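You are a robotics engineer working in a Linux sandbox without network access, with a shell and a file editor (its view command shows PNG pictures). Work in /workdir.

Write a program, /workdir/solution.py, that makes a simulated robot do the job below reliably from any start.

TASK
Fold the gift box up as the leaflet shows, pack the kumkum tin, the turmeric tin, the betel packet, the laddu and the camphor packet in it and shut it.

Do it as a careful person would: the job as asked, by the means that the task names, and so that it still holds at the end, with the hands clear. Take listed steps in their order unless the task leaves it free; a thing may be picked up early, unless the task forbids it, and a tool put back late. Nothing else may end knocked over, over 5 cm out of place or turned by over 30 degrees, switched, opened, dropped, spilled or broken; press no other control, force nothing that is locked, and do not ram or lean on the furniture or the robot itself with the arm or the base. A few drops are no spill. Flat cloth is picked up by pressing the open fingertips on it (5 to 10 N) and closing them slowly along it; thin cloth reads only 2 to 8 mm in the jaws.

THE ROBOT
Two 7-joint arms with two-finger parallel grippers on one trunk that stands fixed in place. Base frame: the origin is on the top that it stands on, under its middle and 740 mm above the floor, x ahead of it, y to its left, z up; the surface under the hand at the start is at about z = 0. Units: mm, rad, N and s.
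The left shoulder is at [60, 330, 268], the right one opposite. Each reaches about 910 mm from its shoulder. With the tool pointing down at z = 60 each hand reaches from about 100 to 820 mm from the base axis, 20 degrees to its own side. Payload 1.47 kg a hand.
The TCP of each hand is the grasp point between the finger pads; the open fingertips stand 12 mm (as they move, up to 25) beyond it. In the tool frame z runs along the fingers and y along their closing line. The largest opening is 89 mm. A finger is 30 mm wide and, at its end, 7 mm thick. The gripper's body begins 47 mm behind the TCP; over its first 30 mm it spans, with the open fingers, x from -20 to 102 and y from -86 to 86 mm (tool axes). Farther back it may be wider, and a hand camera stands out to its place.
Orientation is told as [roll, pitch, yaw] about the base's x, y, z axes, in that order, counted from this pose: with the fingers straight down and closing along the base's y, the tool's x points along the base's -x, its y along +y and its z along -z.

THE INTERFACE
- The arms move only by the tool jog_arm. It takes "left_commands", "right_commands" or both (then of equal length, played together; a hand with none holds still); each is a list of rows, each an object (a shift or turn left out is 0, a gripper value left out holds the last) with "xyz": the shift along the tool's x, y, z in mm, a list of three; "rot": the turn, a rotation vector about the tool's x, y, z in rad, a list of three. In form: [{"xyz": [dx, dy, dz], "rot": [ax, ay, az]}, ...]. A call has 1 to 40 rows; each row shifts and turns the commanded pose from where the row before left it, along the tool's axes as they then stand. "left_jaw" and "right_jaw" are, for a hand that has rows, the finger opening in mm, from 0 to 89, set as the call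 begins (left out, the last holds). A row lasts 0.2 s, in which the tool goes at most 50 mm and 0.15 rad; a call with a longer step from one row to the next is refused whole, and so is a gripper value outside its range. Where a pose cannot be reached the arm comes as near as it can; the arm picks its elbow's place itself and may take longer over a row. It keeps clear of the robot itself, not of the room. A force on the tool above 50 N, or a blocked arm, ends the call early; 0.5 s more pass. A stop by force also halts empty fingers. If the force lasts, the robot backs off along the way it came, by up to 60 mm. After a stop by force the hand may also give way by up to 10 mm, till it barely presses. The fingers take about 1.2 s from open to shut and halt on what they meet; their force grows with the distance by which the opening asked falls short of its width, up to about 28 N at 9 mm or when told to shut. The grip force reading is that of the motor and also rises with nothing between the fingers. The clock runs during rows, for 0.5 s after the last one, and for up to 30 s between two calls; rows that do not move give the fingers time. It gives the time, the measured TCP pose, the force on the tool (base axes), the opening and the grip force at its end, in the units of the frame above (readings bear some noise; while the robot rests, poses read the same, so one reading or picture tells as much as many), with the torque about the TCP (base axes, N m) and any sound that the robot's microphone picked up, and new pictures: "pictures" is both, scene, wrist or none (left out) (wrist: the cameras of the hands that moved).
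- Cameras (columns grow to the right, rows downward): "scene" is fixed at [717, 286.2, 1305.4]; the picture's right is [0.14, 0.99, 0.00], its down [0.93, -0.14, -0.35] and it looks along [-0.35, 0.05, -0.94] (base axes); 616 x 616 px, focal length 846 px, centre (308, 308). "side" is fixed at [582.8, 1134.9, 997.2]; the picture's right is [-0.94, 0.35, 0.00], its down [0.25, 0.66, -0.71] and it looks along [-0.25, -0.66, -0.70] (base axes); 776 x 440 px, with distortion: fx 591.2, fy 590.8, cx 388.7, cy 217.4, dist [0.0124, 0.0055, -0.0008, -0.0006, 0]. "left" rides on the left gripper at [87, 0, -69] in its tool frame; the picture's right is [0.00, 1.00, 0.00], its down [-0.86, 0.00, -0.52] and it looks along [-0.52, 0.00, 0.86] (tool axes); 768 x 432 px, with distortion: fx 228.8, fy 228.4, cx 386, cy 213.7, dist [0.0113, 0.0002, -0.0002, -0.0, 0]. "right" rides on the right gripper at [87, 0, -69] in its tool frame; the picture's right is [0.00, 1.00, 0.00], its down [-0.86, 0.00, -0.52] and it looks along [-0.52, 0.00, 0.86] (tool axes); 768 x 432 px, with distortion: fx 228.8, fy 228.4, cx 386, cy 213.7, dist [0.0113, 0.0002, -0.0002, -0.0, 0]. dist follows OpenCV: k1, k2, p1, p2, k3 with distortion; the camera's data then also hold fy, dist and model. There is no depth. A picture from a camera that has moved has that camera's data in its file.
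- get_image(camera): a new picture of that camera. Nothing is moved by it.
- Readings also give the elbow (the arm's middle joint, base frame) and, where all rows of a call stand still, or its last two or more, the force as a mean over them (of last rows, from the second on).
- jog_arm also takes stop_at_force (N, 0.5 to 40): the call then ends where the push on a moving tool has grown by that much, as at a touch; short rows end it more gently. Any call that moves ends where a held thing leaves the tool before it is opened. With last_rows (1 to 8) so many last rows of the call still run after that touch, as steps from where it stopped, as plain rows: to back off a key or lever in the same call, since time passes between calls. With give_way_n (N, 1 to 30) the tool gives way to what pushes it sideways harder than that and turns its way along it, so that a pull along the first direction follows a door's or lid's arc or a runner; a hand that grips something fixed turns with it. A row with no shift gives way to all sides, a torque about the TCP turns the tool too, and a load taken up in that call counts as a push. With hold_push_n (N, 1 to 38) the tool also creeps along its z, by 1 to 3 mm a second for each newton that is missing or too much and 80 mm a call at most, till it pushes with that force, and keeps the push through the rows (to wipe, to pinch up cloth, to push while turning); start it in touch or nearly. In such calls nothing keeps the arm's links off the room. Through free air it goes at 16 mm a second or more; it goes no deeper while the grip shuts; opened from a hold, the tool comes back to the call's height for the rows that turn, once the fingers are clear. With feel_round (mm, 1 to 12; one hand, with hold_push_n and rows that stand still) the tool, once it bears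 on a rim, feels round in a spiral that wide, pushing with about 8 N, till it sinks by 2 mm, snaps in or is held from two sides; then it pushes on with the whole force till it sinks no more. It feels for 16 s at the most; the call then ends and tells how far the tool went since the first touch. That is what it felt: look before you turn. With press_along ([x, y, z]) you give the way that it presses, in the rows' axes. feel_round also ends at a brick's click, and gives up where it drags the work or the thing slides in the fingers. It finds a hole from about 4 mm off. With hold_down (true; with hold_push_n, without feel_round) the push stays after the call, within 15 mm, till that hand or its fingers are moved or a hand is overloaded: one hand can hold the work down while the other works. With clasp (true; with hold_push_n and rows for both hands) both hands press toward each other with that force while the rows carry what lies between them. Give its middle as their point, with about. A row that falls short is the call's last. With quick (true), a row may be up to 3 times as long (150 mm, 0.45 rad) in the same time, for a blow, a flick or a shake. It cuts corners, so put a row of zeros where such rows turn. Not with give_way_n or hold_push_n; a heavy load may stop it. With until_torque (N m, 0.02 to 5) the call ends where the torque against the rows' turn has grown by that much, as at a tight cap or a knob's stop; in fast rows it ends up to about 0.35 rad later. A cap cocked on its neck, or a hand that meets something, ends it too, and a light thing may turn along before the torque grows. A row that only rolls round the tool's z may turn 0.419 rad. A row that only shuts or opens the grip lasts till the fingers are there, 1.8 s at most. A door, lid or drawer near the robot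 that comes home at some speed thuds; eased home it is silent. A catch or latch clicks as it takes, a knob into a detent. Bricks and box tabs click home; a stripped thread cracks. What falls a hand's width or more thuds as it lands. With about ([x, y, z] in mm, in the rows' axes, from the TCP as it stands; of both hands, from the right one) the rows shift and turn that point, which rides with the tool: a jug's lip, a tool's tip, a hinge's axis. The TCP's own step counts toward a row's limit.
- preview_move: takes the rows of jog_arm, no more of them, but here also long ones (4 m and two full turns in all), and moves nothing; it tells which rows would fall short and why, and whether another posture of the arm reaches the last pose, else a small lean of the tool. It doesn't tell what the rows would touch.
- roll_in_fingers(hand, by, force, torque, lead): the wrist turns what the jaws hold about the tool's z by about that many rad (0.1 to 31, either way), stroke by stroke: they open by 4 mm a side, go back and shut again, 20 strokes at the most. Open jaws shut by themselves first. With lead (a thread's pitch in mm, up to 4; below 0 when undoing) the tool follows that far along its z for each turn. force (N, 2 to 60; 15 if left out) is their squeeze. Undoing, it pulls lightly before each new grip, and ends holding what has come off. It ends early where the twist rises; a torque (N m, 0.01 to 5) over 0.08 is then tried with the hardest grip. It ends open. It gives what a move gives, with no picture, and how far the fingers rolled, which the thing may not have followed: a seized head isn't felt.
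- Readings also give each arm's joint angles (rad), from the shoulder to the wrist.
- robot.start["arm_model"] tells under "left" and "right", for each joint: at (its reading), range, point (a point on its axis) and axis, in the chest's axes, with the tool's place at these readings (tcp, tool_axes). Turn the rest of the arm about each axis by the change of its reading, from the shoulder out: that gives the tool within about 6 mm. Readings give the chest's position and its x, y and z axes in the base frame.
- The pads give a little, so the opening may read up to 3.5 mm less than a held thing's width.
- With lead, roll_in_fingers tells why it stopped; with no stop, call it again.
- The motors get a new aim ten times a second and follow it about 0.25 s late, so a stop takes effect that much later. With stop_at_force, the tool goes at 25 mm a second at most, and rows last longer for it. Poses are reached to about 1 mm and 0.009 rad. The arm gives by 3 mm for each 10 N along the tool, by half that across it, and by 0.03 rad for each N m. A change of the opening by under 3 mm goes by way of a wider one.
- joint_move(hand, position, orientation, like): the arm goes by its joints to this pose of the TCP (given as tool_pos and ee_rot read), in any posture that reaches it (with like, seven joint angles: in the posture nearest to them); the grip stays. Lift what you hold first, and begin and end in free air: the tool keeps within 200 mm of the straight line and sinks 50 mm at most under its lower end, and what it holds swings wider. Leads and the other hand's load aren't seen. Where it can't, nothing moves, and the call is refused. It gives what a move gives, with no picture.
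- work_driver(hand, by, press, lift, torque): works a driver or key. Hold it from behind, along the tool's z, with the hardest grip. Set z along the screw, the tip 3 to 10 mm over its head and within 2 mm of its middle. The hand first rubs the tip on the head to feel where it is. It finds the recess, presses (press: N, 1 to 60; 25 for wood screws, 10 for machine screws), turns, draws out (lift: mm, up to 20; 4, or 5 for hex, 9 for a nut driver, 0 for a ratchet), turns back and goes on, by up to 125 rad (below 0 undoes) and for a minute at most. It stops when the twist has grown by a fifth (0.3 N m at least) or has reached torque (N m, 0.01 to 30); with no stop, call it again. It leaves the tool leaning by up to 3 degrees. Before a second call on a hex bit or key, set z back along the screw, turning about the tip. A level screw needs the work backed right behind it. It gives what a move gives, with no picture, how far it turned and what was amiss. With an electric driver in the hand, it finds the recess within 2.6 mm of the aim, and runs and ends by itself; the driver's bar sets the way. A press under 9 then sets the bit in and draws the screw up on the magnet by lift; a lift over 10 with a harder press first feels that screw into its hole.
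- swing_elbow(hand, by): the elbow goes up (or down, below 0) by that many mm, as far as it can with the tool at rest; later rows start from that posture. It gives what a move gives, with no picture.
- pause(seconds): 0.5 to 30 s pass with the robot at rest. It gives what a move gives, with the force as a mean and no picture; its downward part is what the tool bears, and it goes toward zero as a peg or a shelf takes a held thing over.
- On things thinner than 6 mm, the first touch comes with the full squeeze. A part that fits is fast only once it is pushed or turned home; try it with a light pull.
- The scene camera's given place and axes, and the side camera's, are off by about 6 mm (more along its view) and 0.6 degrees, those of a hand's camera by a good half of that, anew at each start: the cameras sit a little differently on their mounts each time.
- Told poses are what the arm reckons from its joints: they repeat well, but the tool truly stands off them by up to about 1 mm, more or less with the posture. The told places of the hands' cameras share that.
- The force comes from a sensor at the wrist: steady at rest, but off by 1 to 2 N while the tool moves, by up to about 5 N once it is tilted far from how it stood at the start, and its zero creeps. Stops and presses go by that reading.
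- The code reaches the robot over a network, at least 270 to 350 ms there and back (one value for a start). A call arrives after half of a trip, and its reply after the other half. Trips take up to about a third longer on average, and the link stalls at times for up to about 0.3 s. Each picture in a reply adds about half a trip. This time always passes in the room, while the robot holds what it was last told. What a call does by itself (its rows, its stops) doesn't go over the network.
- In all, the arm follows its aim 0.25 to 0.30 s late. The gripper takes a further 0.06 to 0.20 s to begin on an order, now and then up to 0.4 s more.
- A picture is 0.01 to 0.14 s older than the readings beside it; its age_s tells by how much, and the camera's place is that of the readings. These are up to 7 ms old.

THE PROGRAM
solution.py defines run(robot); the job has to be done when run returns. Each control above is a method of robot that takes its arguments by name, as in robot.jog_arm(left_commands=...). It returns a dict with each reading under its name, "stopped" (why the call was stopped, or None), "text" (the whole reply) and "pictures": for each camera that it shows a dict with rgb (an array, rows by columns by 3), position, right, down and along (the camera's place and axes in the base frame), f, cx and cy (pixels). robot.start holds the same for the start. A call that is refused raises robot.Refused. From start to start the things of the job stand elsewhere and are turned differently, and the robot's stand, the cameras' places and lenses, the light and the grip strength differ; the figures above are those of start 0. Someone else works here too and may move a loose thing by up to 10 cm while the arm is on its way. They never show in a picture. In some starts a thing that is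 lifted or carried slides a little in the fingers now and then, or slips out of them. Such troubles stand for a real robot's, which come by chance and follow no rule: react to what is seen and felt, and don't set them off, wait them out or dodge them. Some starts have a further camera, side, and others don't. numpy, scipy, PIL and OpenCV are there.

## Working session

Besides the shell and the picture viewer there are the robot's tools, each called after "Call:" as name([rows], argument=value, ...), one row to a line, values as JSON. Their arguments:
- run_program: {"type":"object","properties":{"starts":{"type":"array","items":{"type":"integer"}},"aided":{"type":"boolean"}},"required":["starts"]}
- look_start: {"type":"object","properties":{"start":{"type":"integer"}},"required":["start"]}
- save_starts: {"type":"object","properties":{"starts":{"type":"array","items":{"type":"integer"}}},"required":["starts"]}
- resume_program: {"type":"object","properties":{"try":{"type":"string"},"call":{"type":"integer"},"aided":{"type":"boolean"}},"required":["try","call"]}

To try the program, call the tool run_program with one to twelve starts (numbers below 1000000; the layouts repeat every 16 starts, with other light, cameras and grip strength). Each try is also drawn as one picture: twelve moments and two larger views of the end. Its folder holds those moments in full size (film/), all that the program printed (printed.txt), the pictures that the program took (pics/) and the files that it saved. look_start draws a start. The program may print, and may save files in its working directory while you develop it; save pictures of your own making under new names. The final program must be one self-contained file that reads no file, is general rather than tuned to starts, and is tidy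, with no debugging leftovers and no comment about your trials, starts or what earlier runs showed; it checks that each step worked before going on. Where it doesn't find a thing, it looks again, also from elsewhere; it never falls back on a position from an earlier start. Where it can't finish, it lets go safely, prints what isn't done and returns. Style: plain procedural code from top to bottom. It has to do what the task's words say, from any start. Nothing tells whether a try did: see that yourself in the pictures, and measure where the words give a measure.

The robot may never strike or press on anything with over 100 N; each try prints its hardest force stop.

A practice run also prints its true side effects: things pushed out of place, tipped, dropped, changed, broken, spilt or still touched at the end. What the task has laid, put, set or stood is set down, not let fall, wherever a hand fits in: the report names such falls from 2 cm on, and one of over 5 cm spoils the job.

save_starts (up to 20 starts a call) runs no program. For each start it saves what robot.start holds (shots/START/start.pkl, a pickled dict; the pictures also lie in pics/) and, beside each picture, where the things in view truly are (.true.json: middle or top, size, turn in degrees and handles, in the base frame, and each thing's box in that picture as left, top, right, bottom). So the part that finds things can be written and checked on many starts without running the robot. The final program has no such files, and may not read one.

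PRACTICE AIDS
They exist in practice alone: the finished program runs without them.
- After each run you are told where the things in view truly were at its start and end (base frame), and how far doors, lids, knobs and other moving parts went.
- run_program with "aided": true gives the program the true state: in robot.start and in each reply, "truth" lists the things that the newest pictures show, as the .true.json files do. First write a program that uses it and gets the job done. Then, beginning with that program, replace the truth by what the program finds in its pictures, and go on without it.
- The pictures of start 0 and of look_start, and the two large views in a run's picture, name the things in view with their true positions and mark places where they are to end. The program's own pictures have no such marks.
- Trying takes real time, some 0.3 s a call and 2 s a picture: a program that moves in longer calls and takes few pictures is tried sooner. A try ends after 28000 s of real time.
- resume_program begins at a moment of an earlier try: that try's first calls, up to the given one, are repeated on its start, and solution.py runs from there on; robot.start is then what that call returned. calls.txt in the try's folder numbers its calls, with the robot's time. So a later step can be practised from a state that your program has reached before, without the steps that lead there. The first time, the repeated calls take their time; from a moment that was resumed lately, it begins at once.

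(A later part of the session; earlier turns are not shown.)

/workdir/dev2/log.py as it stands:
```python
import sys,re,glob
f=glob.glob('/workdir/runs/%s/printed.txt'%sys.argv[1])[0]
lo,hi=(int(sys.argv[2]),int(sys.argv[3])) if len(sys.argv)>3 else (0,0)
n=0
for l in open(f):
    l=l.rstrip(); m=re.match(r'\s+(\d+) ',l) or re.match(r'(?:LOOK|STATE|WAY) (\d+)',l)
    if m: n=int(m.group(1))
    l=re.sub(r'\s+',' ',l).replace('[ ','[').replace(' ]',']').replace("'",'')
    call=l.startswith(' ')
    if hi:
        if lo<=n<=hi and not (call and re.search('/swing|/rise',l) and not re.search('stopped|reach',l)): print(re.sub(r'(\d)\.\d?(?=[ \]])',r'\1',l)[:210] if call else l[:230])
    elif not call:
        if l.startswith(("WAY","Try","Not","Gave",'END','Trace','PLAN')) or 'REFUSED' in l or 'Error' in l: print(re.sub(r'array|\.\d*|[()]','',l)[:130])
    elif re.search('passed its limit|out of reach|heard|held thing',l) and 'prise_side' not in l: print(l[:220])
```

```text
STATE 513 1001s
  514 1006s r travel/swing tip [-128.2 -337.4  305.5] F [ 0.2 -0.3 -0.2] w 0.0 g 22.6 
  515 1007s l travel/rise tip [  0.1  30.3 119.9] F [-0.1  0.1 -0.7] w 0.0 g 22.2 
  516 1009s l travel/swing tip [  0.4 -29.8 120.3] F [-0.2  0.1 -0.7] w 0.0 g 22.6 
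LOOK 518 ['s', 'l'] [427.5 -56.6  12.6]  share 0.95 hits 175 cpu 0.2 fr=87 to=78 in=101 ba=89 li=88 fl=90 s+=92 w+=93 e++=85 e+-=90 s-=93 w-=93 e-+=85 e--=90
WAY 518 press_lid room 64 {'hand': 'left', 'dislike': 0, 'facing': (0, 1)}
  519 1012s l do_steps/press_lid tip [ -0.2 -30.2  95.1] F [-0.3  0.2 -0.4] w 0.0 g 22.6 
  520 1017s l do_steps/press_lid tip [ -0.1 -30.1  52.9] F [ 0.3 -0.5  0.9] w 0.0 g 21.8 
  521 1019s l press_lid/rise tip [  0.2 -29.5 178.9] F [-0.2  0.6 -1. ] w 0.0 g 22.7 
LOOK 523 ['s', 'l'] [426.5 -56.9  13. ]  share 0.95 hits 178 cpu 0.7 fr=87 to=78 in=101 ba=88 li=90 fl=90 s+=91 w+=93 e++=86 e+-=90 s-=94 w-=93 e-+=84 e--=90
END 523 1019s

start 117: the program ran to its end; ended at 1119 s after 589 calls; force stops 1, the hardest at 50 N; side effects: none; picture: runs/109_start117/film.png
truly, at the start (base frame, mm): gift box middle [197.0, -222.0, 2.0], turned 90.0 degrees; kumkum tin middle [304.0, -567.0, 19.0], turned 63.0 degrees; gift box inside top [195.0, -222.0, 3.0], turned 90.0 degrees; turmeric tin middle [319.0, -486.0, 19.0], turned 67.0 degrees; betel packet middle [153.0, -525.0, 19.0], turned 75.0 degrees; laddu middle [238.0, -505.0, 24.0], turned 71.0 degrees; camphor packet middle [174.0, -440.0, 19.0], turned 79.0 degrees; gift box right front ear middle [287.0, -95.0, 2.0], turned to -0.0 degrees (shut 90.0, open 0.0); gift box inner wall middle [344.0, -222.0, 2.0], turned to -0.0 degrees (shut 90.0, open 0.0); gift box wall top middle [315.0, -222.0, 2.0], turned to -0.0 degrees (shut 90.0, open 0.0); gift box front wall middle [286.0, -222.0, 2.0], turned to -0.0 degrees (shut 90.0, open 0.0); gift box right side middle [197.0, -95.0, 2.0], turned to 0.0 degrees (shut 90.0, open 0.0); purple felt board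 middle [238.0, -505.0, 5.0], turned 73.0 degrees; gift box left front ear middle [286.0, -349.0, 2.0], turned to -0.0 degrees (shut 90.0, open 0.0); gift box right back ear middle [107.0, -95.0, 2.0], turned to 0.0 degrees (shut 90.0, open 0.0)
truly, at the end (base frame, mm): gift box middle [284.0, 105.0, 2.0], turned 177.0 degrees; kumkum tin middle [340.0, 76.0, 13.0], turned 103.0 degrees; gift box inside top [284.0, 103.0, 3.0], turned 177.0 degrees; turmeric tin middle [230.0, 80.0, 13.0], turned 109.0 degrees; betel packet middle [322.0, 126.0, 13.0], turned 177.0 degrees; laddu middle [284.0, 79.0, 18.0], turned 116.0 degrees; camphor packet middle [251.0, 133.0, 13.0], turned 177.0 degrees; gift box wall top middle [287.0, 166.0, 53.0], turned to 81.3 degrees (shut 90.0, open 0.0); gift box lid middle [284.0, 99.0, 51.0], turned to 92.4 degrees (shut 90.0, open 0.0); gift box inner wall middle [287.0, 162.0, 29.0], turned to 97.8 degrees (shut 90.0, open 0.0); gift box lid flap middle [287.0, 158.0, 27.0], turned to 87.8 degrees (shut 90.0, open 0.0); gift box front wall middle [287.0, 169.0, 27.0], turned to 89.5 degrees (shut 90.0, open 0.0); gift box right front ear middle [215.0, 169.0, 27.0], turned to 89.6 degrees (shut 90.0, open 0.0); gift box left front ear middle [359.0, 162.0, 27.0], turned to 89.6 degrees (shut 90.0, open 0.0); gift box right lid wing middle [188.0, 106.0, 32.0], turned to 92.4 degrees (shut 90.0, open 0.0); gift box left lid wing middle [380.0, 97.0, 32.0], turned to 90.9 degrees (shut 90.0, open 0.0)
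truly, parts that move: gift box right front ear turns from 90 (shut) to 0 (open) degrees: -0 at the start, -24 to 149.3 on the way, 89.6 at the end; gift box inner wall turns from 90 (shut) to 0 (open) degrees: -0 at the start, -0 to 109.4 on the way, 97.8 at the end; gift box wall top turns from 90 (shut) to 0 (open) degrees: -0 at the start, -0 to 94.1 on the way, 81.3 at the end; gift box front wall turns from 90 (shut) to 0 (open) degrees: -0 at the start, -0 to 91.2 on the way, 89.5 at the end; gift box right side turns from 90 (shut) to 0 (open) degrees: 0 at the start, 0 to 147.2 on the way, 89.1 at the end; gift box left front ear turns from 90 (shut) to 0 (open) degrees: -0 at the start, -18.5 to 149.7 on the way, 89.6 at the end; gift box right back ear turns from 90 (shut) to 0 (open) degrees: 0 at the start, -24.2 to 149.7 on the way, 89.6 at the end; gift box left side turns from 90 (shut) to 0 (open) degrees: 0 at the start, 0 to 145 on the way, 88.9 at the end
33 {'hand': 'right', 'dislike': 0}
  561 1067s r travel/rise tip [  0.6 217.3 211. ] F [0.1 0.  0. ] w 0.0 g 22.4 
  562 1068s r travel/swing tip [ -0.3 226.6 211. ] F [ 0.  -0.2  0.2] w 0.0 g 21.9 
  563 1070s r do_steps/shut_lid tip [  0.1 226.6  78.6] F [ 0.3 -0.1 -0.4] w 0.0 g 22.3 
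  564 1072s l travel/rise tip [  26.9 -350.2  305.4] F [0.3 0.3 0.9] w 0.0 g 20.2 
  565 1075s l travel/swing tip [  0.4 -88.2 211.2] F [0.5 0.3 0.5] w 0.0 g 20.4 
  566 1078s l do_steps/shut_lid tip [  0.5 -80.5  34.4] F [0.4 0.2 0.7] w 0.0 g 19.9 
  567 1080s r do_steps/shut_lid tip [  0.5 130.3 134.5] F [ 0.2  0.2 -0.3] w 0.0 g 21.9 
  568 1082s r do_steps/shut_lid tip [ -0.3  76.  106.6] F [0.2 1.1 0.6] w 0.0 g 21.3 
  569 1083s r do_steps/shut_lid tip [-0.5 54.4 97.7] F [-0.2  2.   2.6] w 0.0 g 21.6 
  570 1086s r do_steps/shut_lid tip [-0.8 32.2 74.6] F [0.1 0.5 3.1] w 0.0 g 21.9 
  571 1088s l do_steps/shut_lid tip [  -0.  -107.7   80.7] F [0.2 0.4 0.6] w 0.0 g 19.5 
  572 1092s l do_steps/shut_lid tip [  0.4 -65.2  56.5] F [ 0.4 -1.9  0.9] w 0.0 g 21.9 
  573 1094s r do_steps/shut_lid tip [-0.4 29.6 67.5] F [1.  3.7 6.1] w 0.0 g 21.8 
  574 1096s l do_steps/shut_lid tip [   0.3 -145.2  139.6] F [0.3 0.3 0.4] w 0.0 g 20.0 
  575 1098s r do_steps/shut_lid tip [-0.1 26.7 55.4] F [0.5 0.3 3.8] w 0.0 g 22.1 
  576 1100s r do_steps/shut_lid tip [ -0.1  29.1 114.2] F [0.5 0.  0.2] w 0.0 g 23.1 
LOOK 579 ['s', 'r', 'l'] [285.1 103.9 177.4]  share 0.91 hits 268 cpu 2.0 fr=87 to=78 in=101 ba=88 li=89 fl=90 s+=92 w+=93 e++=86 e+-=90 s-=94 w-=93 e-+=87 e--=88
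STATE 579 1100s
  580 1105s l travel/swing tip [  -2.8 -291.6  305.9] F [0.2 0.3 0.7] w 0.0 g 19.8 
  581 1106s r travel/rise tip [  0.9  29.1 117.8] F [ 0.  -0.2  0.1] w 0.0 g 22.3 
  582 1108s r travel/swing tip [ -0.2 -29.7 117.3] F [ 0.3  0.  -0.2] w 0.0 g 22.9 
LOOK 584 ['s', 'r'] [283.8 106.8 177.2]  share 0.91 hits 219 cpu 0.4 fr=91 to=78 in=101 ba=87 li=92 fl=90 s+=94 w+=93 e++=85 e+-=90 s-=89 w-=93 e-+=85 e--=90
WAY 584 press_lid room 43 {'hand': 'right', 'dislike': 0, 'facing': (0, 1)}
  585 1111s r do_steps/press_lid tip [ -0.5 -29.6  95.1] F [0.2 0.  0. ] w 0.0 g 22.9 
  586 1116s r do_steps/press_lid tip [ -0.2 -29.4  52. ] F [ 0.1 -0.3  0. ] w 0.0 g 22.7 
  587 1118s r press_lid/rise tip [  0.2 -29.4 179.6] F [ 0.5 -0.1 -0.2] w 0.0 g 22.7 
LOOK 589 ['s', 'r'] [283.4 106.8 177.3]  share 0.95 hits 246 cpu 0.9 fr=91 to=78 in=101 ba=87 li=91 fl=90 s+=94 w+=93 e++=85 e+-=90 s-=89 w-=93 e-+=85 e--=90
END 589 1118s

start 123: the program ran to its end; ended at 1257 s after 660 calls; force stops 0; side effects: none; picture: runs/109_start123/film.png
truly, at the start (base frame, mm): gift box middle [126.0, 121.0, 2.0], turned 127.0 degrees; kumkum tin middle [435.0, -189.0, 19.0], turned 19.0 degrees; gift box inside top [125.0, 120.0, 3.0], turned 127.0 degrees; turmeric tin middle [503.0, -142.0, 19.0], turned 23.0 degrees; betel packet middle [357.0, -53.0, 19.0], turned 31.0 degrees; laddu middle [431.0, -99.0, 24.0], turned 27.0 degrees; camphor packet middle [431.0, -8.0, 19.0], turned 35.0 degrees; gift box left front ear middle [274.0, 73.0, 2.0], turned to -0.0 degrees (shut 90.0, open 0.0); purple felt board middle [431.0, -99.0, 5.0], turned 29.0 degrees; gift box inner wall middle [244.0, 209.0, 2.0], turned to -0.0 degrees (shut 90.0, open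 0.0); gift box wall top middle [221.0, 192.0, 2.0], turned to -0.0 degrees (shut 90.0, open 0.0); gift box front wall middle [198.0, 175.0, 2.0], turned to -0.0 degrees (shut 90.0, open 0.0); gift box left side middle [202.0, 19.0, 2.0], turned to 0.0 degrees (shut 90.0, open 0.0); gift box left back ear middle [130.0, -34.0, 2.0], turned to 0.0 degrees (shut 90.0, open 0.0); gift box right front ear middle [123.0, 277.0, 2.0], turned to -0.0 degrees (shut 90.0, open 0.0)
truly, at the end (base frame, mm): gift box middle [264.0, 96.0, 2.0], turned -51.0 degrees; kumkum tin middle [264.0, 161.0, 13.0], turned 153.0 degrees; gift box inside top [266.0, 97.0, 3.0], turned -51.0 degrees; turmeric tin middle [331.0, 78.0, 13.0], turned 172.0 degrees; betel packet middle [223.0, 107.0, 13.0], turned 129.0 degrees; laddu middle [287.0, 113.0, 18.0], turned 150.0 degrees; camphor packet middle [267.0, 48.0, 13.0], turned 129.0 degrees; gift box wall top middle [217.0, 57.0, 53.0], turned to 75.9 degrees (shut 90.0, open 0.0); gift box lid middle [270.0, 100.0, 52.0], turned to 93.3 degrees (shut 90.0, open 0.0); gift box lid flap middle [223.0, 63.0, 29.0], turned to 86.4 degrees (shut 90.0, open 0.0); gift box inner wall middle [220.0, 60.0, 29.0], turned to 103.1 degrees (shut 90.0, open 0.0); gift box front wall middle [214.0, 55.0, 27.0], turned to 89.6 degrees (shut 90.0, open 0.0); gift box left front ear middle [172.0, 114.0, 27.0], turned to 89.6 degrees (shut 90.0, open 0.0); gift box right lid wing middle [328.0, 23.0, 33.0], turned to 91.6 degrees (shut 90.0, open 0.0); gift box left lid wing middle [207.0, 174.0, 33.0], turned to 91.5 degrees (shut 90.0, open 0.0); gift box back wall middle [315.0, 136.0, 27.0], turned to 87.6 degrees (shut 90.0, open 0.0)
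truly, parts that move: gift box left front ear turns from 90 (shut) to 0 (open) degrees: -0 at the start, -24.6 to 147.6 on the way, 89.6 at the end; gift box inner wall turns from 90 (shut) to 0 (open) degrees: -0 at the start, -0 to 119.7 on the way, 103.1 at the end; gift box wall top turns from 90 (shut) to 0 (open) degrees: -0 at the start, -0 to 87.6 on the way, 75.9 at the end; gift box front wall turns from 90 (shut) to 0 (open) degrees: -0 at the start, -0 to 91.4 on the way, 89.6 at the end; gift box left side turns from 90 (shut) to 0 (open) degrees: 0 at the start, 0 to 147.4 on the way, 88.6 at the end; gift box left back ear turns from 90 (shut) to 0 (open) degrees: 0 at the start, -24.8 to 151.4 on the way, 89.4 at the end; gift box right front ear turns from 90 (shut) to 0 (open) degrees: -0 at the start, -22.7 to 146.4 on the way, 89.6 at the end; gift box left lid wing turns from 90 (shut) to 0 (open) degrees: 0 at the start, 0 to 161.5 on the way, 91.5 at the end
 632 1204s r travel/swing tip [325.2 -67.1 325.3] F [ 0.1 -1.2 -0.1] w 0.0 g 17.4 
  633 1207s r travel/swing tip [ -0.4 -88.6 330.4] F [-0.4 -1.   0. ] w 0.0 g 18.2 
  634 1209s r travel/swing tip [ -0.  -88.3 185.8] F [-0.6 -1.7 -0.4] w 0.0 g 17.9 
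  635 1211s r do_steps/shut_lid tip [  0.5 -79.6  34.4] F [ 0.2 -1.7 -0.3] w 0.0 g 17.8 
  636 1213s l do_steps/shut_lid tip [ -0.5 130.2 134.7] F [-0.2  0.1  0.4] w 0.0 g 16.3 
  637 1215s l do_steps/shut_lid tip [ -0.1  75.9 107.1] F [-0.2  0.5  1. ] w 0.0 g 16.1 
  638 1217s l do_steps/shut_lid tip [ 0.3 55.5 97.5] F [-0.1  1.8  3.5] w 0.0 g 15.5 
  639 1220s l do_steps/shut_lid tip [ 0.3 33.3 73.8] F [0.1 1.9 2.1] w 0.0 g 16.0 
  640 1222s r do_steps/shut_lid tip [  -0.2 -107.8   80.4] F [ 0.1 -1.2 -0.2] w 0.0 g 16.6 
  641 1226s r do_steps/shut_lid tip [  0.  -65.7  56.8] F [-0.6 -3.7  0. ] w 0.0 g 16.0 
  642 1228s l do_steps/shut_lid tip [ 1.  30.3 67.7] F [0.3 1.5 3.9] w 0.0 g 15.7 
  643 1230s r do_steps/shut_lid tip [   0.  -145.4  140.2] F [-0.5 -1.   0. ] w 0.0 g 17.9 
  644 1232s l do_steps/shut_lid tip [ 0.7 26.9 55. ] F [-2.  -0.9  4.4] w 0.0 g 15.9 
  645 1234s l do_steps/shut_lid tip [ -0.9  28.3 113.6] F [-0.5 -0.4  0.1] w 0.0 g 18.4 
LOOK 648 ['s', 'l', 'r'] [265.7  93.2 308.7]  share 0.90 hits 399 cpu 0.8 fr=89 to=78 in=101 ba=87 li=92 fl=90 s+=95 w+=93 e++=85 e+-=89 s-=89 w-=93 e-+=85 e--=90
STATE 648 1234s
  649 1238s r travel/swing tip [  -2.7 -142.8  329.8] F [-0.7 -1.  -0.2] w 0.0 g 18.0 
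  650 1240s r travel/swing tip [ 373.2 -143.9  329.5] F [-0.3 -1.3 -0.2] w 0.0 g 17.9 
  651 1243s r travel/swing tip [ 448.3 -463.6  329. ] F [-0.3 -1.3  0. ] w 0.0 g 18.3 
  652 1244s r travel/swing tip [ 448.4 -463.1  305.3] F [-0.5 -1.  -0.4] w 0.0 g 17.9 
  653 1246s l travel/swing tip [ -0.3 -29.9 113. ] F [-0.8 -0.7  0.4] w 0.0 g 17.9 
LOOK 655 ['s', 'l'] [264.4  94.4 308.7]  share 0.96 hits 270 cpu 0.3 fr=90 to=78 in=101 ba=87 li=90 fl=90 s+=94 w+=93 e++=85 e+-=90 s-=92 w-=93 e-+=85 e--=90
WAY 655 press_lid room 41 {'hand': 'left', 'dislike': 0, 'facing': (0, 1)}
  656 1249s l do_steps/press_lid tip [ -0.3 -29.6  95.1] F [-0.8 -0.8  0.1] w 0.0 g 18.5 
  657 1254s l do_steps/press_lid tip [ -0.4 -29.9  52.4] F [-0.2 -1.2  1.3] w 0.0 g 16.1 
  658 1256s l press_lid/rise tip [ -0.4 -30.  179. ] F [-0.7 -0.9  0.4] w 0.0 g 17.2 
LOOK 660 ['s', 'l'] [263.1  96.6 308.7]  share 0.95 hits 269 cpu 0.6 fr=90 to=78 in=101 ba=87 li=91 fl=90 s+=91 w+=93 e++=84 e+-=90 s-=95 w-=93 e-+=85 e--=90
END 660 1256s

start 122: the program ran to its end; ended at 1177 s after 519 calls; force stops 4, the hardest at 62 N; side effects: none; picture: runs/109_start122/film.png
truly, at the start (base frame, mm): gift box middle [514.0, -618.0, 2.0], turned -37.0 degrees; kumkum tin middle [370.0, -178.0, 19.0], turned -132.0 degrees; gift box inside top [515.0, -616.0, 3.0], turned -37.0 degrees; turmeric tin middle [333.0, -251.0, 19.0], turned -128.0 degrees; betel packet middle [504.0, -258.0, 19.0], turned -120.0 degrees; laddu middle [417.0, -254.0, 24.0], turned -124.0 degrees; camphor packet middle [461.0, -334.0, 19.0], turned -116.0 degrees; purple felt board middle [417.0, -254.0, 5.0], turned -122.0 degrees; gift box left side middle [413.0, -540.0, 2.0], turned to 0.0 degrees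 (shut 90.0, open 0.0); gift box left back ear middle [468.0, -469.0, 2.0], turned to 0.0 degrees (shut 90.0, open 0.0); gift box left front ear middle [359.0, -612.0, 2.0], turned to -0.0 degrees (shut 90.0, open 0.0); gift box back wall middle [569.0, -546.0, 2.0], turned to -0.0 degrees (shut 90.0, open 0.0); gift box left lid wing middle [530.0, -406.0, 2.0], turned to 0.0 degrees (shut 90.0, open 0.0); gift box front wall middle [460.0, -689.0, 2.0], turned to -0.0 degrees (shut 90.0, open 0.0); gift box wall top middle [442.0, -712.0, 2.0], turned to -0.0 degrees (shut 90.0, open 0.0); gift box lid middle [620.0, -479.0, 2.0], turned to -0.0 degrees (shut 90.0, open 0.0)
truly, at the end (base frame, mm): gift box middle [328.0, 78.0, 2.0], turned -5.0 degrees; kumkum tin middle [369.0, -176.0, 19.0], turned -132.0 degrees; gift box inside top [328.0, 80.0, 3.0], turned -5.0 degrees; turmeric tin middle [332.0, -250.0, 19.0], turned -128.0 degrees; betel packet middle [503.0, -257.0, 19.0], turned -120.0 degrees; laddu middle [416.0, -253.0, 24.0], turned -124.0 degrees; camphor packet middle [460.0, -333.0, 19.0], turned -116.0 degrees; gift box left side middle [223.0, 87.0, 27.0], turned to 82.3 degrees (shut 90.0, open 0.0); gift box left front ear middle [247.0, 21.0, 31.0], turned to 84.7 degrees (shut 90.0, open 0.0); gift box inner wall middle [320.0, -15.0, 72.0], turned to 21.5 degrees (shut 90.0, open 0.0); gift box left back ear middle [255.0, 155.0, 30.0], turned to 69.0 degrees (shut 90.0, open 0.0); gift box wall top middle [319.0, -19.0, 44.0], turned to 28.7 degrees (shut 90.0, open 0.0); gift box front wall middle [321.0, -2.0, 21.0], turned to 50.0 degrees (shut 90.0, open 0.0); gift box back wall middle [335.0, 168.0, 2.0], turned to 0.0 degrees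 (shut 90.0, open 0.0); gift box right front ear middle [408.0, 7.0, 37.0], turned to 82.6 degrees (shut 90.0, open 0.0); gift box right back ear middle [419.0, 134.0, 37.0], turned to 84.1 degrees (shut 90.0, open 0.0)
truly, parts that move: gift box left side turns from 90 (shut) to 0 (open) degrees: 0 at the start, 0 to 147.9 on the way, 82.3 at the end; gift box left back ear turns from 90 (shut) to 0 (open) degrees: 0 at the start, -26.1 to 149.1 on the way, 69 at the end; gift box left front ear turns from 90 (shut) to 0 (open) degrees: -0 at the start, -25.9 to 149.1 on the way, 84.7 at the end; gift box back wall turns from 90 (shut) to 0 (open) degrees: -0 at the start, -1.7 to 0.9 on the way, 0 at the end; gift box left lid wing turns from 90 (shut) to 0 (open) degrees: 0 at the start, -0.9 to 0.9 on the way, 0.8 at the end; gift box front wall turns from 90 (shut) to 0 (open) degrees: -0 at the start, -0 to 98.7 on the way, 50 at the end; gift box wall top turns from 90 (shut) to 0 (open) degrees: -0 at the start, -0.1 to 58.9 on the way, 28.7 at the end; gift box lid turns from 90 (shut) to 0 (open) degrees: -0 at the start, -0.1 to 0.1 on the way, 0 at the end
ng tip [ 99.6  -2.1 155.7] F [ 1.1  0.1 -0.8] w 28.1 g 0.0  right hand out of reach, approached as far as the arm can: row 12 (row 12: the arm would meet the other arm; s
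LOOK 493 ['s', 'r'] [328.9  74.4  -4.6]  share 0.40 hits 114 cpu 2.3 fr=48 in=43 s+=83 e++=85 e+-=85 s-=81 e-+=85 e--=85
  494 1116s l do_steps/free_hands tip [  8.6  94.5 317.8] F [ 0.3 -1.  -0.3] w 88.4 g 0.1 
  495 1118s l do_steps/free_hands tip [  8.6  94.5 317.7] F [ 0.5 -1.  -0.4] w 88.4 g 0.0 
  496 1119s r do_steps/free_hands tip [ 99.8  -2.6 158.3] F [ 0.8  0.1 -0.7] w 52.8 g 0.1 
  497 1120s r do_steps/free_hands tip [ 99.8  -2.6 158.3] F [ 0.8  0.2 -0.8] w 52.8 g 0.1 
Trying again, as the box cannot be made out.
LOOK 500 ['s', 'l', 'r'] [329.3  68.4  -5.1]  share 0.49 hits 228 cpu 9.6 fr=60 to=31 s+=83 e++=85 e+-=85 s-=80 e-+=85 e--=85
  501 1134s r travel/swing tip [  78.4 -310.5  307.9] F [ 1.3  0.6 -0.9] w 52.8 g 0.1 
  502 1136s l travel/swing tip [ -0.2  -0.1 248.1] F [ 0.3 -0.8 -0.7] w 88.4 g 0.1 
LOOK 505 ['s', 'l', 'r'] [331.1  68.3  -4.5]  share 0.53 hits 237 cpu 10.0 fr=55 in=45 s+=82 e++=85 e+-=85 s-=83 e-+=85 e--=85
  506 1149s l travel/swing tip [  9.   94.5 317.8] F [ 0.3 -0.7 -1. ] w 88.4 g 0.1 
507 REFUSED joint_move it found no way there; nothing moved
  508 1152s r travel/swing tip [  7.6  -4.7 237.8] F [ 12.5 -15.7   0.3] w 52.8 g 0.1 
LOOK 511 ['s', 'l', 'r'] [332.7  63.2  -4.6]  share 0.57 hits 170 cpu 8.9 fr=57 to=10 in=29 ba=3 s+=77 e++=85 e+-=85 s-=82 e-+=85 e--=85
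STATE 511 1152s
PLAN lift 0 room 18 cpu 3.2 ('right', 'side', -1, 1, 7, array([332.7,  63.2,  -4.6]), array([332.7, 153.2, -12.1]))
  512 1168s r travel/swing tip [-107.1 -112.6  199.5] F [ 1.5  0.1 -0.9] w 52.8 g 0.1 
  513 1169s r travel/swing tip [-101.6   -0.2  160.8] F [ 1.4 -0.2 -0.7] w 52.8 g 0.1 
LOOK 515 ['s', 'r'] [326.7  62.   -4.8]  share 0.35 hits 100 cpu 1.5 fr=58 to=8 in=29 ba=3 s+=83 e++=85 e+-=85 s-=84 e-+=85 e--=85
  516 1173s l do_steps/free_hands tip [  5.  102.2 317.9] F [ 0.1 -0.6 -0.7] w 88.4 g 0.1 
  517 1174s l do_steps/free_hands tip [  5.  102.2 317.9] F [ 0.4 -0.8 -0.7] w 88.4 g 0.1 
  518 1176s r do_steps/free_hands tip [-101.5   -0.   167. ] F [ 1.1 -0.4 -0.6] w 78.0 g 0.0 
  519 1177s r do_steps/free_hands tip [-101.5   -0.   167. ] F [ 1.1 -0.4 -0.7] w 78.0 g 0.1 
Gave up, as the box cannot be made out. Not done: fold the box, pack the kumkum tin, pack the turmeric tin, pack the betel packet, pack the laddu, pack the camphor packet, shut the lid.
END 519 1177s

start 127: the program ran to its end; ended at 1202 s after 607 calls; force stops 0; side effects: none; picture: runs/109_start127/film.png
truly, at the start (base frame, mm): gift box middle [257.0, -212.0, 2.0], turned 112.0 degrees; kumkum tin middle [233.0, -478.0, 19.0], turned -113.0 degrees; gift box inside top [255.0, -213.0, 3.0], turned 112.0 degrees; turmeric tin middle [222.0, -560.0, 19.0], turned -109.0 degrees; betel packet middle [385.0, -509.0, 19.0], turned -101.0 degrees; laddu middle [302.0, -535.0, 24.0], turned -105.0 degrees; camphor packet middle [370.0, -595.0, 19.0], turned -97.0 degrees; gift box inner wall middle [393.0, -156.0, 2.0], turned to -0.0 degrees (shut 90.0, open 0.0); gift box right front ear middle [291.0, -60.0, 2.0], turned to -0.0 degrees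 (shut 90.0, open 0.0); gift box wall top middle [366.0, -167.0, 2.0], turned to -0.0 degrees (shut 90.0, open 0.0); gift box front wall middle [340.0, -178.0, 2.0], turned to -0.0 degrees (shut 90.0, open 0.0); gift box right side middle [208.0, -94.0, 2.0], turned to 0.0 degrees (shut 90.0, open 0.0); gift box left front ear middle [388.0, -295.0, 2.0], turned to -0.0 degrees (shut 90.0, open 0.0); gift box right back ear middle [126.0, -129.0, 2.0], turned to 0.0 degrees (shut 90.0, open 0.0); gift box left side middle [305.0, -330.0, 2.0], turned to 0.0 degrees (shut 90.0, open 0.0); gift box back wall middle [174.0, -246.0, 2.0], turned to -0.0 degrees (shut 90.0, open 0.0)
truly, at the end (base frame, mm): gift box middle [335.0, -115.0, 2.0], turned 169.0 degrees; kumkum tin middle [384.0, -151.0, 13.0], turned -91.0 degrees; gift box inside top [335.0, -117.0, 3.0], turned 169.0 degrees; turmeric tin middle [275.0, -130.0, 13.0], turned -70.0 degrees; betel packet middle [376.0, -95.0, 13.0], turned 169.0 degrees; laddu middle [329.0, -140.0, 18.0], turned -66.0 degrees; camphor packet middle [304.0, -83.0, 13.0], turned -11.0 degrees; gift box wall top middle [347.0, -55.0, 53.0], turned to 83.4 degrees (shut 90.0, open 0.0); gift box lid middle [334.0, -122.0, 51.0], turned to 94.1 degrees (shut 90.0, open 0.0); gift box lid flap middle [345.0, -64.0, 28.0], turned to 85.6 degrees (shut 90.0, open 0.0); gift box inner wall middle [346.0, -59.0, 28.0], turned to 95.7 degrees (shut 90.0, open 0.0); gift box front wall middle [347.0, -52.0, 27.0], turned to 89.5 degrees (shut 90.0, open 0.0); gift box left front ear middle [418.0, -69.0, 27.0], turned to 89.6 degrees (shut 90.0, open 0.0); gift box right front ear middle [276.0, -42.0, 27.0], turned to 89.6 degrees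 (shut 90.0, open 0.0); gift box left lid wing middle [429.0, -138.0, 32.0], turned to 91.7 degrees (shut 90.0, open 0.0); gift box back wall middle [322.0, -179.0, 27.0], turned to 87.6 degrees (shut 90.0, open 0.0)
truly, parts that move: gift box inner wall turns from 90 (shut) to 0 (open) degrees: -0 at the start, -0 to 107 on the way, 95.7 at the end; gift box right front ear turns from 90 (shut) to 0 (open) degrees: -0 at the start, -34.6 to 146.8 on the way, 89.6 at the end; gift box wall top turns from 90 (shut) to 0 (open) degrees: -0 at the start, -0 to 96.7 on the way, 83.4 at the end; gift box front wall turns from 90 (shut) to 0 (open) degrees: -0 at the start, -0 to 90.9 on the way, 89.5 at the end; gift box right side turns from 90 (shut) to 0 (open) degrees: 0 at the start, 0 to 150.9 on the way, 89.6 at the end; gift box left front ear turns from 90 (shut) to 0 (open) degrees: -0 at the start, -31 to 147.5 on the way, 89.6 at the end; gift box right back ear turns from 90 (shut) to 0 (open) degrees: 0 at the start, -34.9 to 150.5 on the way, 89.4 at the end; gift box left side turns from 90 (shut) to 0 (open) degrees: 0 at the start, 0 to 149.8 on the way, 89.4 at the end
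1. ] w 0.0 g 22.0 
  583 1158s r do_steps/shut_lid tip [ -0.2 130.4 134.6] F [0.2 0.2 0. ] w 0.0 g 21.4 
  584 1160s r do_steps/shut_lid tip [ -0.1  76.  106.7] F [-0.3 -0.1  1.3] w 0.0 g 22.0 
  585 1162s r do_steps/shut_lid tip [-0.7 54.1 97.2] F [-0.2  2.1  3.2] w 0.0 g 21.5  ELBOW -67 -28 j [ 22. -31.  -0. 168.  30.  35. 100.]
  586 1164s r do_steps/shut_lid tip [-0.2 32.5 73.3] F [-0.5  1.2  3.1] w 0.0 g 21.6  ELBOW -58 -30 j [ 28. -22.  -0. 167.  34.  28. 101.]
  587 1166s l do_steps/shut_lid tip [  -0.3 -107.2   79.8] F [-1.  -0.3  1.1] w 0.0 g 20.7 
  588 1170s l do_steps/shut_lid tip [  0.2 -65.   56.2] F [-0.6 -2.7  1.6] w 0.0 g 22.1 
  589 1172s r do_steps/shut_lid tip [-0.7 29.6 67.2] F [0.5 3.2 5.2] w 0.0 g 21.9  ELBOW -70 -33 j [ 32. -17.  -0. 161.  10.  31. 125.]
  590 1174s l do_steps/shut_lid tip [   0.6 -144.8  139.2] F [-0.9 -0.4  1.4] w 0.0 g 21.5 
  591 1177s r do_steps/shut_lid tip [-0.1 26.9 54.8] F [0.  0.8 3.4] w 0.0 g 22.1  ELBOW -42 -29 j [ 39.  -4.  -0. 148. -11.  46. 148.]
  592 1178s r do_steps/shut_lid tip [  0.4  29.  113.3] F [ 0.6 -0.5  0.2] w 0.0 g 22.8  ELBOW -94 -40 j [ 33. -23.  -0. 156.   4.  44. 131.]
LOOK 595 ['s', 'r', 'l'] [ 335.3 -116.2 -191.1]  share 0.88 hits 351 cpu 1.0 fr=88 to=78 in=101 ba=82 li=97 fl=90 s+=89 w+=93 e++=86 e+-=90 s-=95 w-=93 e-+=86 e--=89
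STATE 595 1178s
  596 1183s l travel/swing tip [   0.4 -144.4  329.2] F [-1.  -0.6  1. ] w 0.0 g 21.3 
  597 1186s l travel/swing tip [  32.4 -449.1  329.7] F [-1.2 -0.5  1.2] w 0.0 g 21.0 
  598 1187s l travel/swing tip [  32.1 -448.8  305.3] F [-1.2 -0.6  1.3] w 0.0 g 20.6 
  599 1188s r travel/rise tip [  0.2  29.6 114.7] F [-0.3 -0.7  0.6] w 0.0 g 22.8  ELBOW -95 -40 j [ 33. -23.  -0. 156.   4.  45. 131.]
  600 1190s r travel/swing tip [ -0.5 -29.6 114.4] F [ 0.8 -0.3  0.5] w 0.0 g 22.8 
LOOK 602 ['s', 'r'] [ 334.6 -116.8 -191.5]  share 0.93 hits 217 cpu 0.3 fr=88 to=78 in=101 ba=81 li=95 fl=90 s+=92 w+=93 e++=85 e+-=90 s-=89 w-=93 e-+=85 e--=90
WAY 602 press_lid room 44 {'hand': 'right', 'dislike': 0, 'facing': (0, 1)}
  603 1194s r do_steps/press_lid tip [ -0.4 -30.1  94.9] F [ 0.1 -0.3  0.6] w 0.0 g 22.9 
  604 1199s r do_steps/press_lid tip [ -0.2 -30.   52.5] F [ 0.3 -0.5  0.5] w 0.0 g 22.5 
  605 1201s r press_lid/rise tip [ -0.2 -29.8 180. ] F [-0.3 -0.1  0.6] w 0.0 g 22.6 
LOOK 607 ['s', 'r'] [ 334.4 -117.1 -191.4]  share 0.96 hits 229 cpu 0.8 fr=87 to=78 in=101 ba=88 li=87 fl=90 s+=92 w+=93 e++=85 e+-=90 s-=88 w-=93 e-+=86 e--=90
END 607 1201s
```

```bash
cd /workdir; ls runs | tail -12; wc -l src/*.py; python3 dev2/log.py 109_start116 | cut -c1-220 | head -120
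```

```text
105_start113
106_start100
107_start100
108_start100
109_start112
109_start114
109_start115
109_start116
109_start117
109_start122
109_start123
109_start127
  158 src/a_base.py
  323 src/b_vision.py
  123 src/c_arm.py
  202 src/d_move.py
  152 src/e_plan.py
  124 src/f_look.py
  266 src/g_fold.py
  267 src/h_walls.py
  161 src/i_pack.py
   79 src/j_shut.py
   85 src/z_run.py
 1940 total
PLAN lift 0 room 25 cpu 0 right, floor, 0, 0, 12, [232, 244 , 166], [202, 79 , 166]
WAY 23 lift_side room 19 {hand: right, dislike: 0, s: -1, y: 0, facing: -1}
PLAN lift 0 room 30 cpu 3 right, side, -1, -1, 43, [212, 130, 166], [332, -184, 69]
Trying again, as the right hand stopped short: stopped in row 3 right hand: the arm was blocked forearm on something outside; the 
WAY 78 crease_side room 37 {hand: left, dislike: 0, s: -1, facing: -1}
WAY 98 lift_side room 19 {hand: left, dislike: 5, s: 1, y: 25, facing: 1}
WAY 123 crease_side room 10 {hand: left, dislike: 0, s: 1, facing: 1}
WAY 142 fold_ear room 44 {hand: left, dislike: 0, s: 1, t: 1, facing: 1}
WAY 155 fold_ear room 42 {hand: left, dislike: 0, s: -1, t: 1, facing: -1}
WAY 168 fold_ear room 32 {hand: right, dislike: 0, s: -1, t: -1, facing: -1}
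PLAN lift 0 room 39 cpu 3 left, side, -1, -1, 3, [349 , -164 , 74], [349 , -194 , 59]
WAY 193 fold_ear room 38 {hand: left, dislike: 0, s: 1, t: -1, facing: -1}
WAY 207 tip_forward room 17 {hand: right, dislike: 0, s: 1, facing: 1}
PLAN lift 0 room 30 cpu 3 right, side, 1, -1, 3, [345 , -178, 53], [330 , -193, 60]
WAY 232 fold_front room 29 {hand: right, dislike: 0, s: -1}
Trying again, as the inner wall is not bent far enough
PLAN lift 0 room 18 cpu 2 left, side, -1, -1, 2, [325, -185, 58], [340, -200, 58]
WAY 281 fold_front room 15 {hand: right, dislike: 12, s: -1}
 300 557s r fold_front/squeeze_front tip [-59.6 -55.2 11.5] F [0. 0.1 1.8] w 26.8 g 2.2 stopped in row 5 (right hand): the held thing left the tool;
 313 583s r fold_front/click_front tip [-60.5 -62. 8.5] F [-0.6 -1.2 0.3] w 10.0 g 6.4 heard: click, click
WAY 324 tip_back room 52 {hand: right, dislike: 0, s: 1}
PLAN lift 0 room 26 cpu 12 right, front, 0, -1, 11, [340, -202, 55], [490, -202, 92]
WAY 348 fold_wing room 26 {hand: right, dislike: 0, s: -1, sideways: 0}
 357 672s l raise_lid/pinch tip [57.5 40.6 158.9] F [0.9 3.2 1.1] w 4.4 g 22.2 left hand out of reach, approached as far as the arm can: row 1 (row 1: the arm would meet the other arm; shor
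Trying again, as the left hand stopped short: out of reach
WAY 368 fold_wing room 14 {hand: right, dislike: 12, s: -1, sideways: 0}
PLAN lift 0 room 32 cpu 8 right, front, 0, -1, 8, [499, -203 , 93], [409, -203 , 145]
WAY 416 fold_wing room 32 {hand: left, dislike: 0, s: 1, sideways: 0}
WAY 452 fold_flap room 31 {hand: left, dislike: 0, s: 1}
Trying again, as the box cannot be made out
PLAN lift 0 room 35 cpu 2 right, front, 0, -1, 4, [427, -182, 145], [397, -182, 168]
Trying again, as the box cannot be made out
PLAN lift 0 room 35 cpu 2 right, side, 1, -1, 4, [422, -190, 145], [422, -190, 168]
Trying again, as the box cannot be made out
PLAN lift 0 room 36 cpu 2 right, front, 0, 1, 4, [424 , -188, 145], [424 , -188, 168]
Trying again, as the right hand missed the front wall
Trying again, as the box cannot be made out
Trying again, as the box cannot be made out
Trying again, as the box cannot be made out
Trying again, as the box cannot be made out
Trying again, as the box cannot be made out
Gave up, as the box cannot be made out Not done: pack the kumkum tin, pack the turmeric tin, pack the betel packet, pack the laddu
END 642 1395s
```

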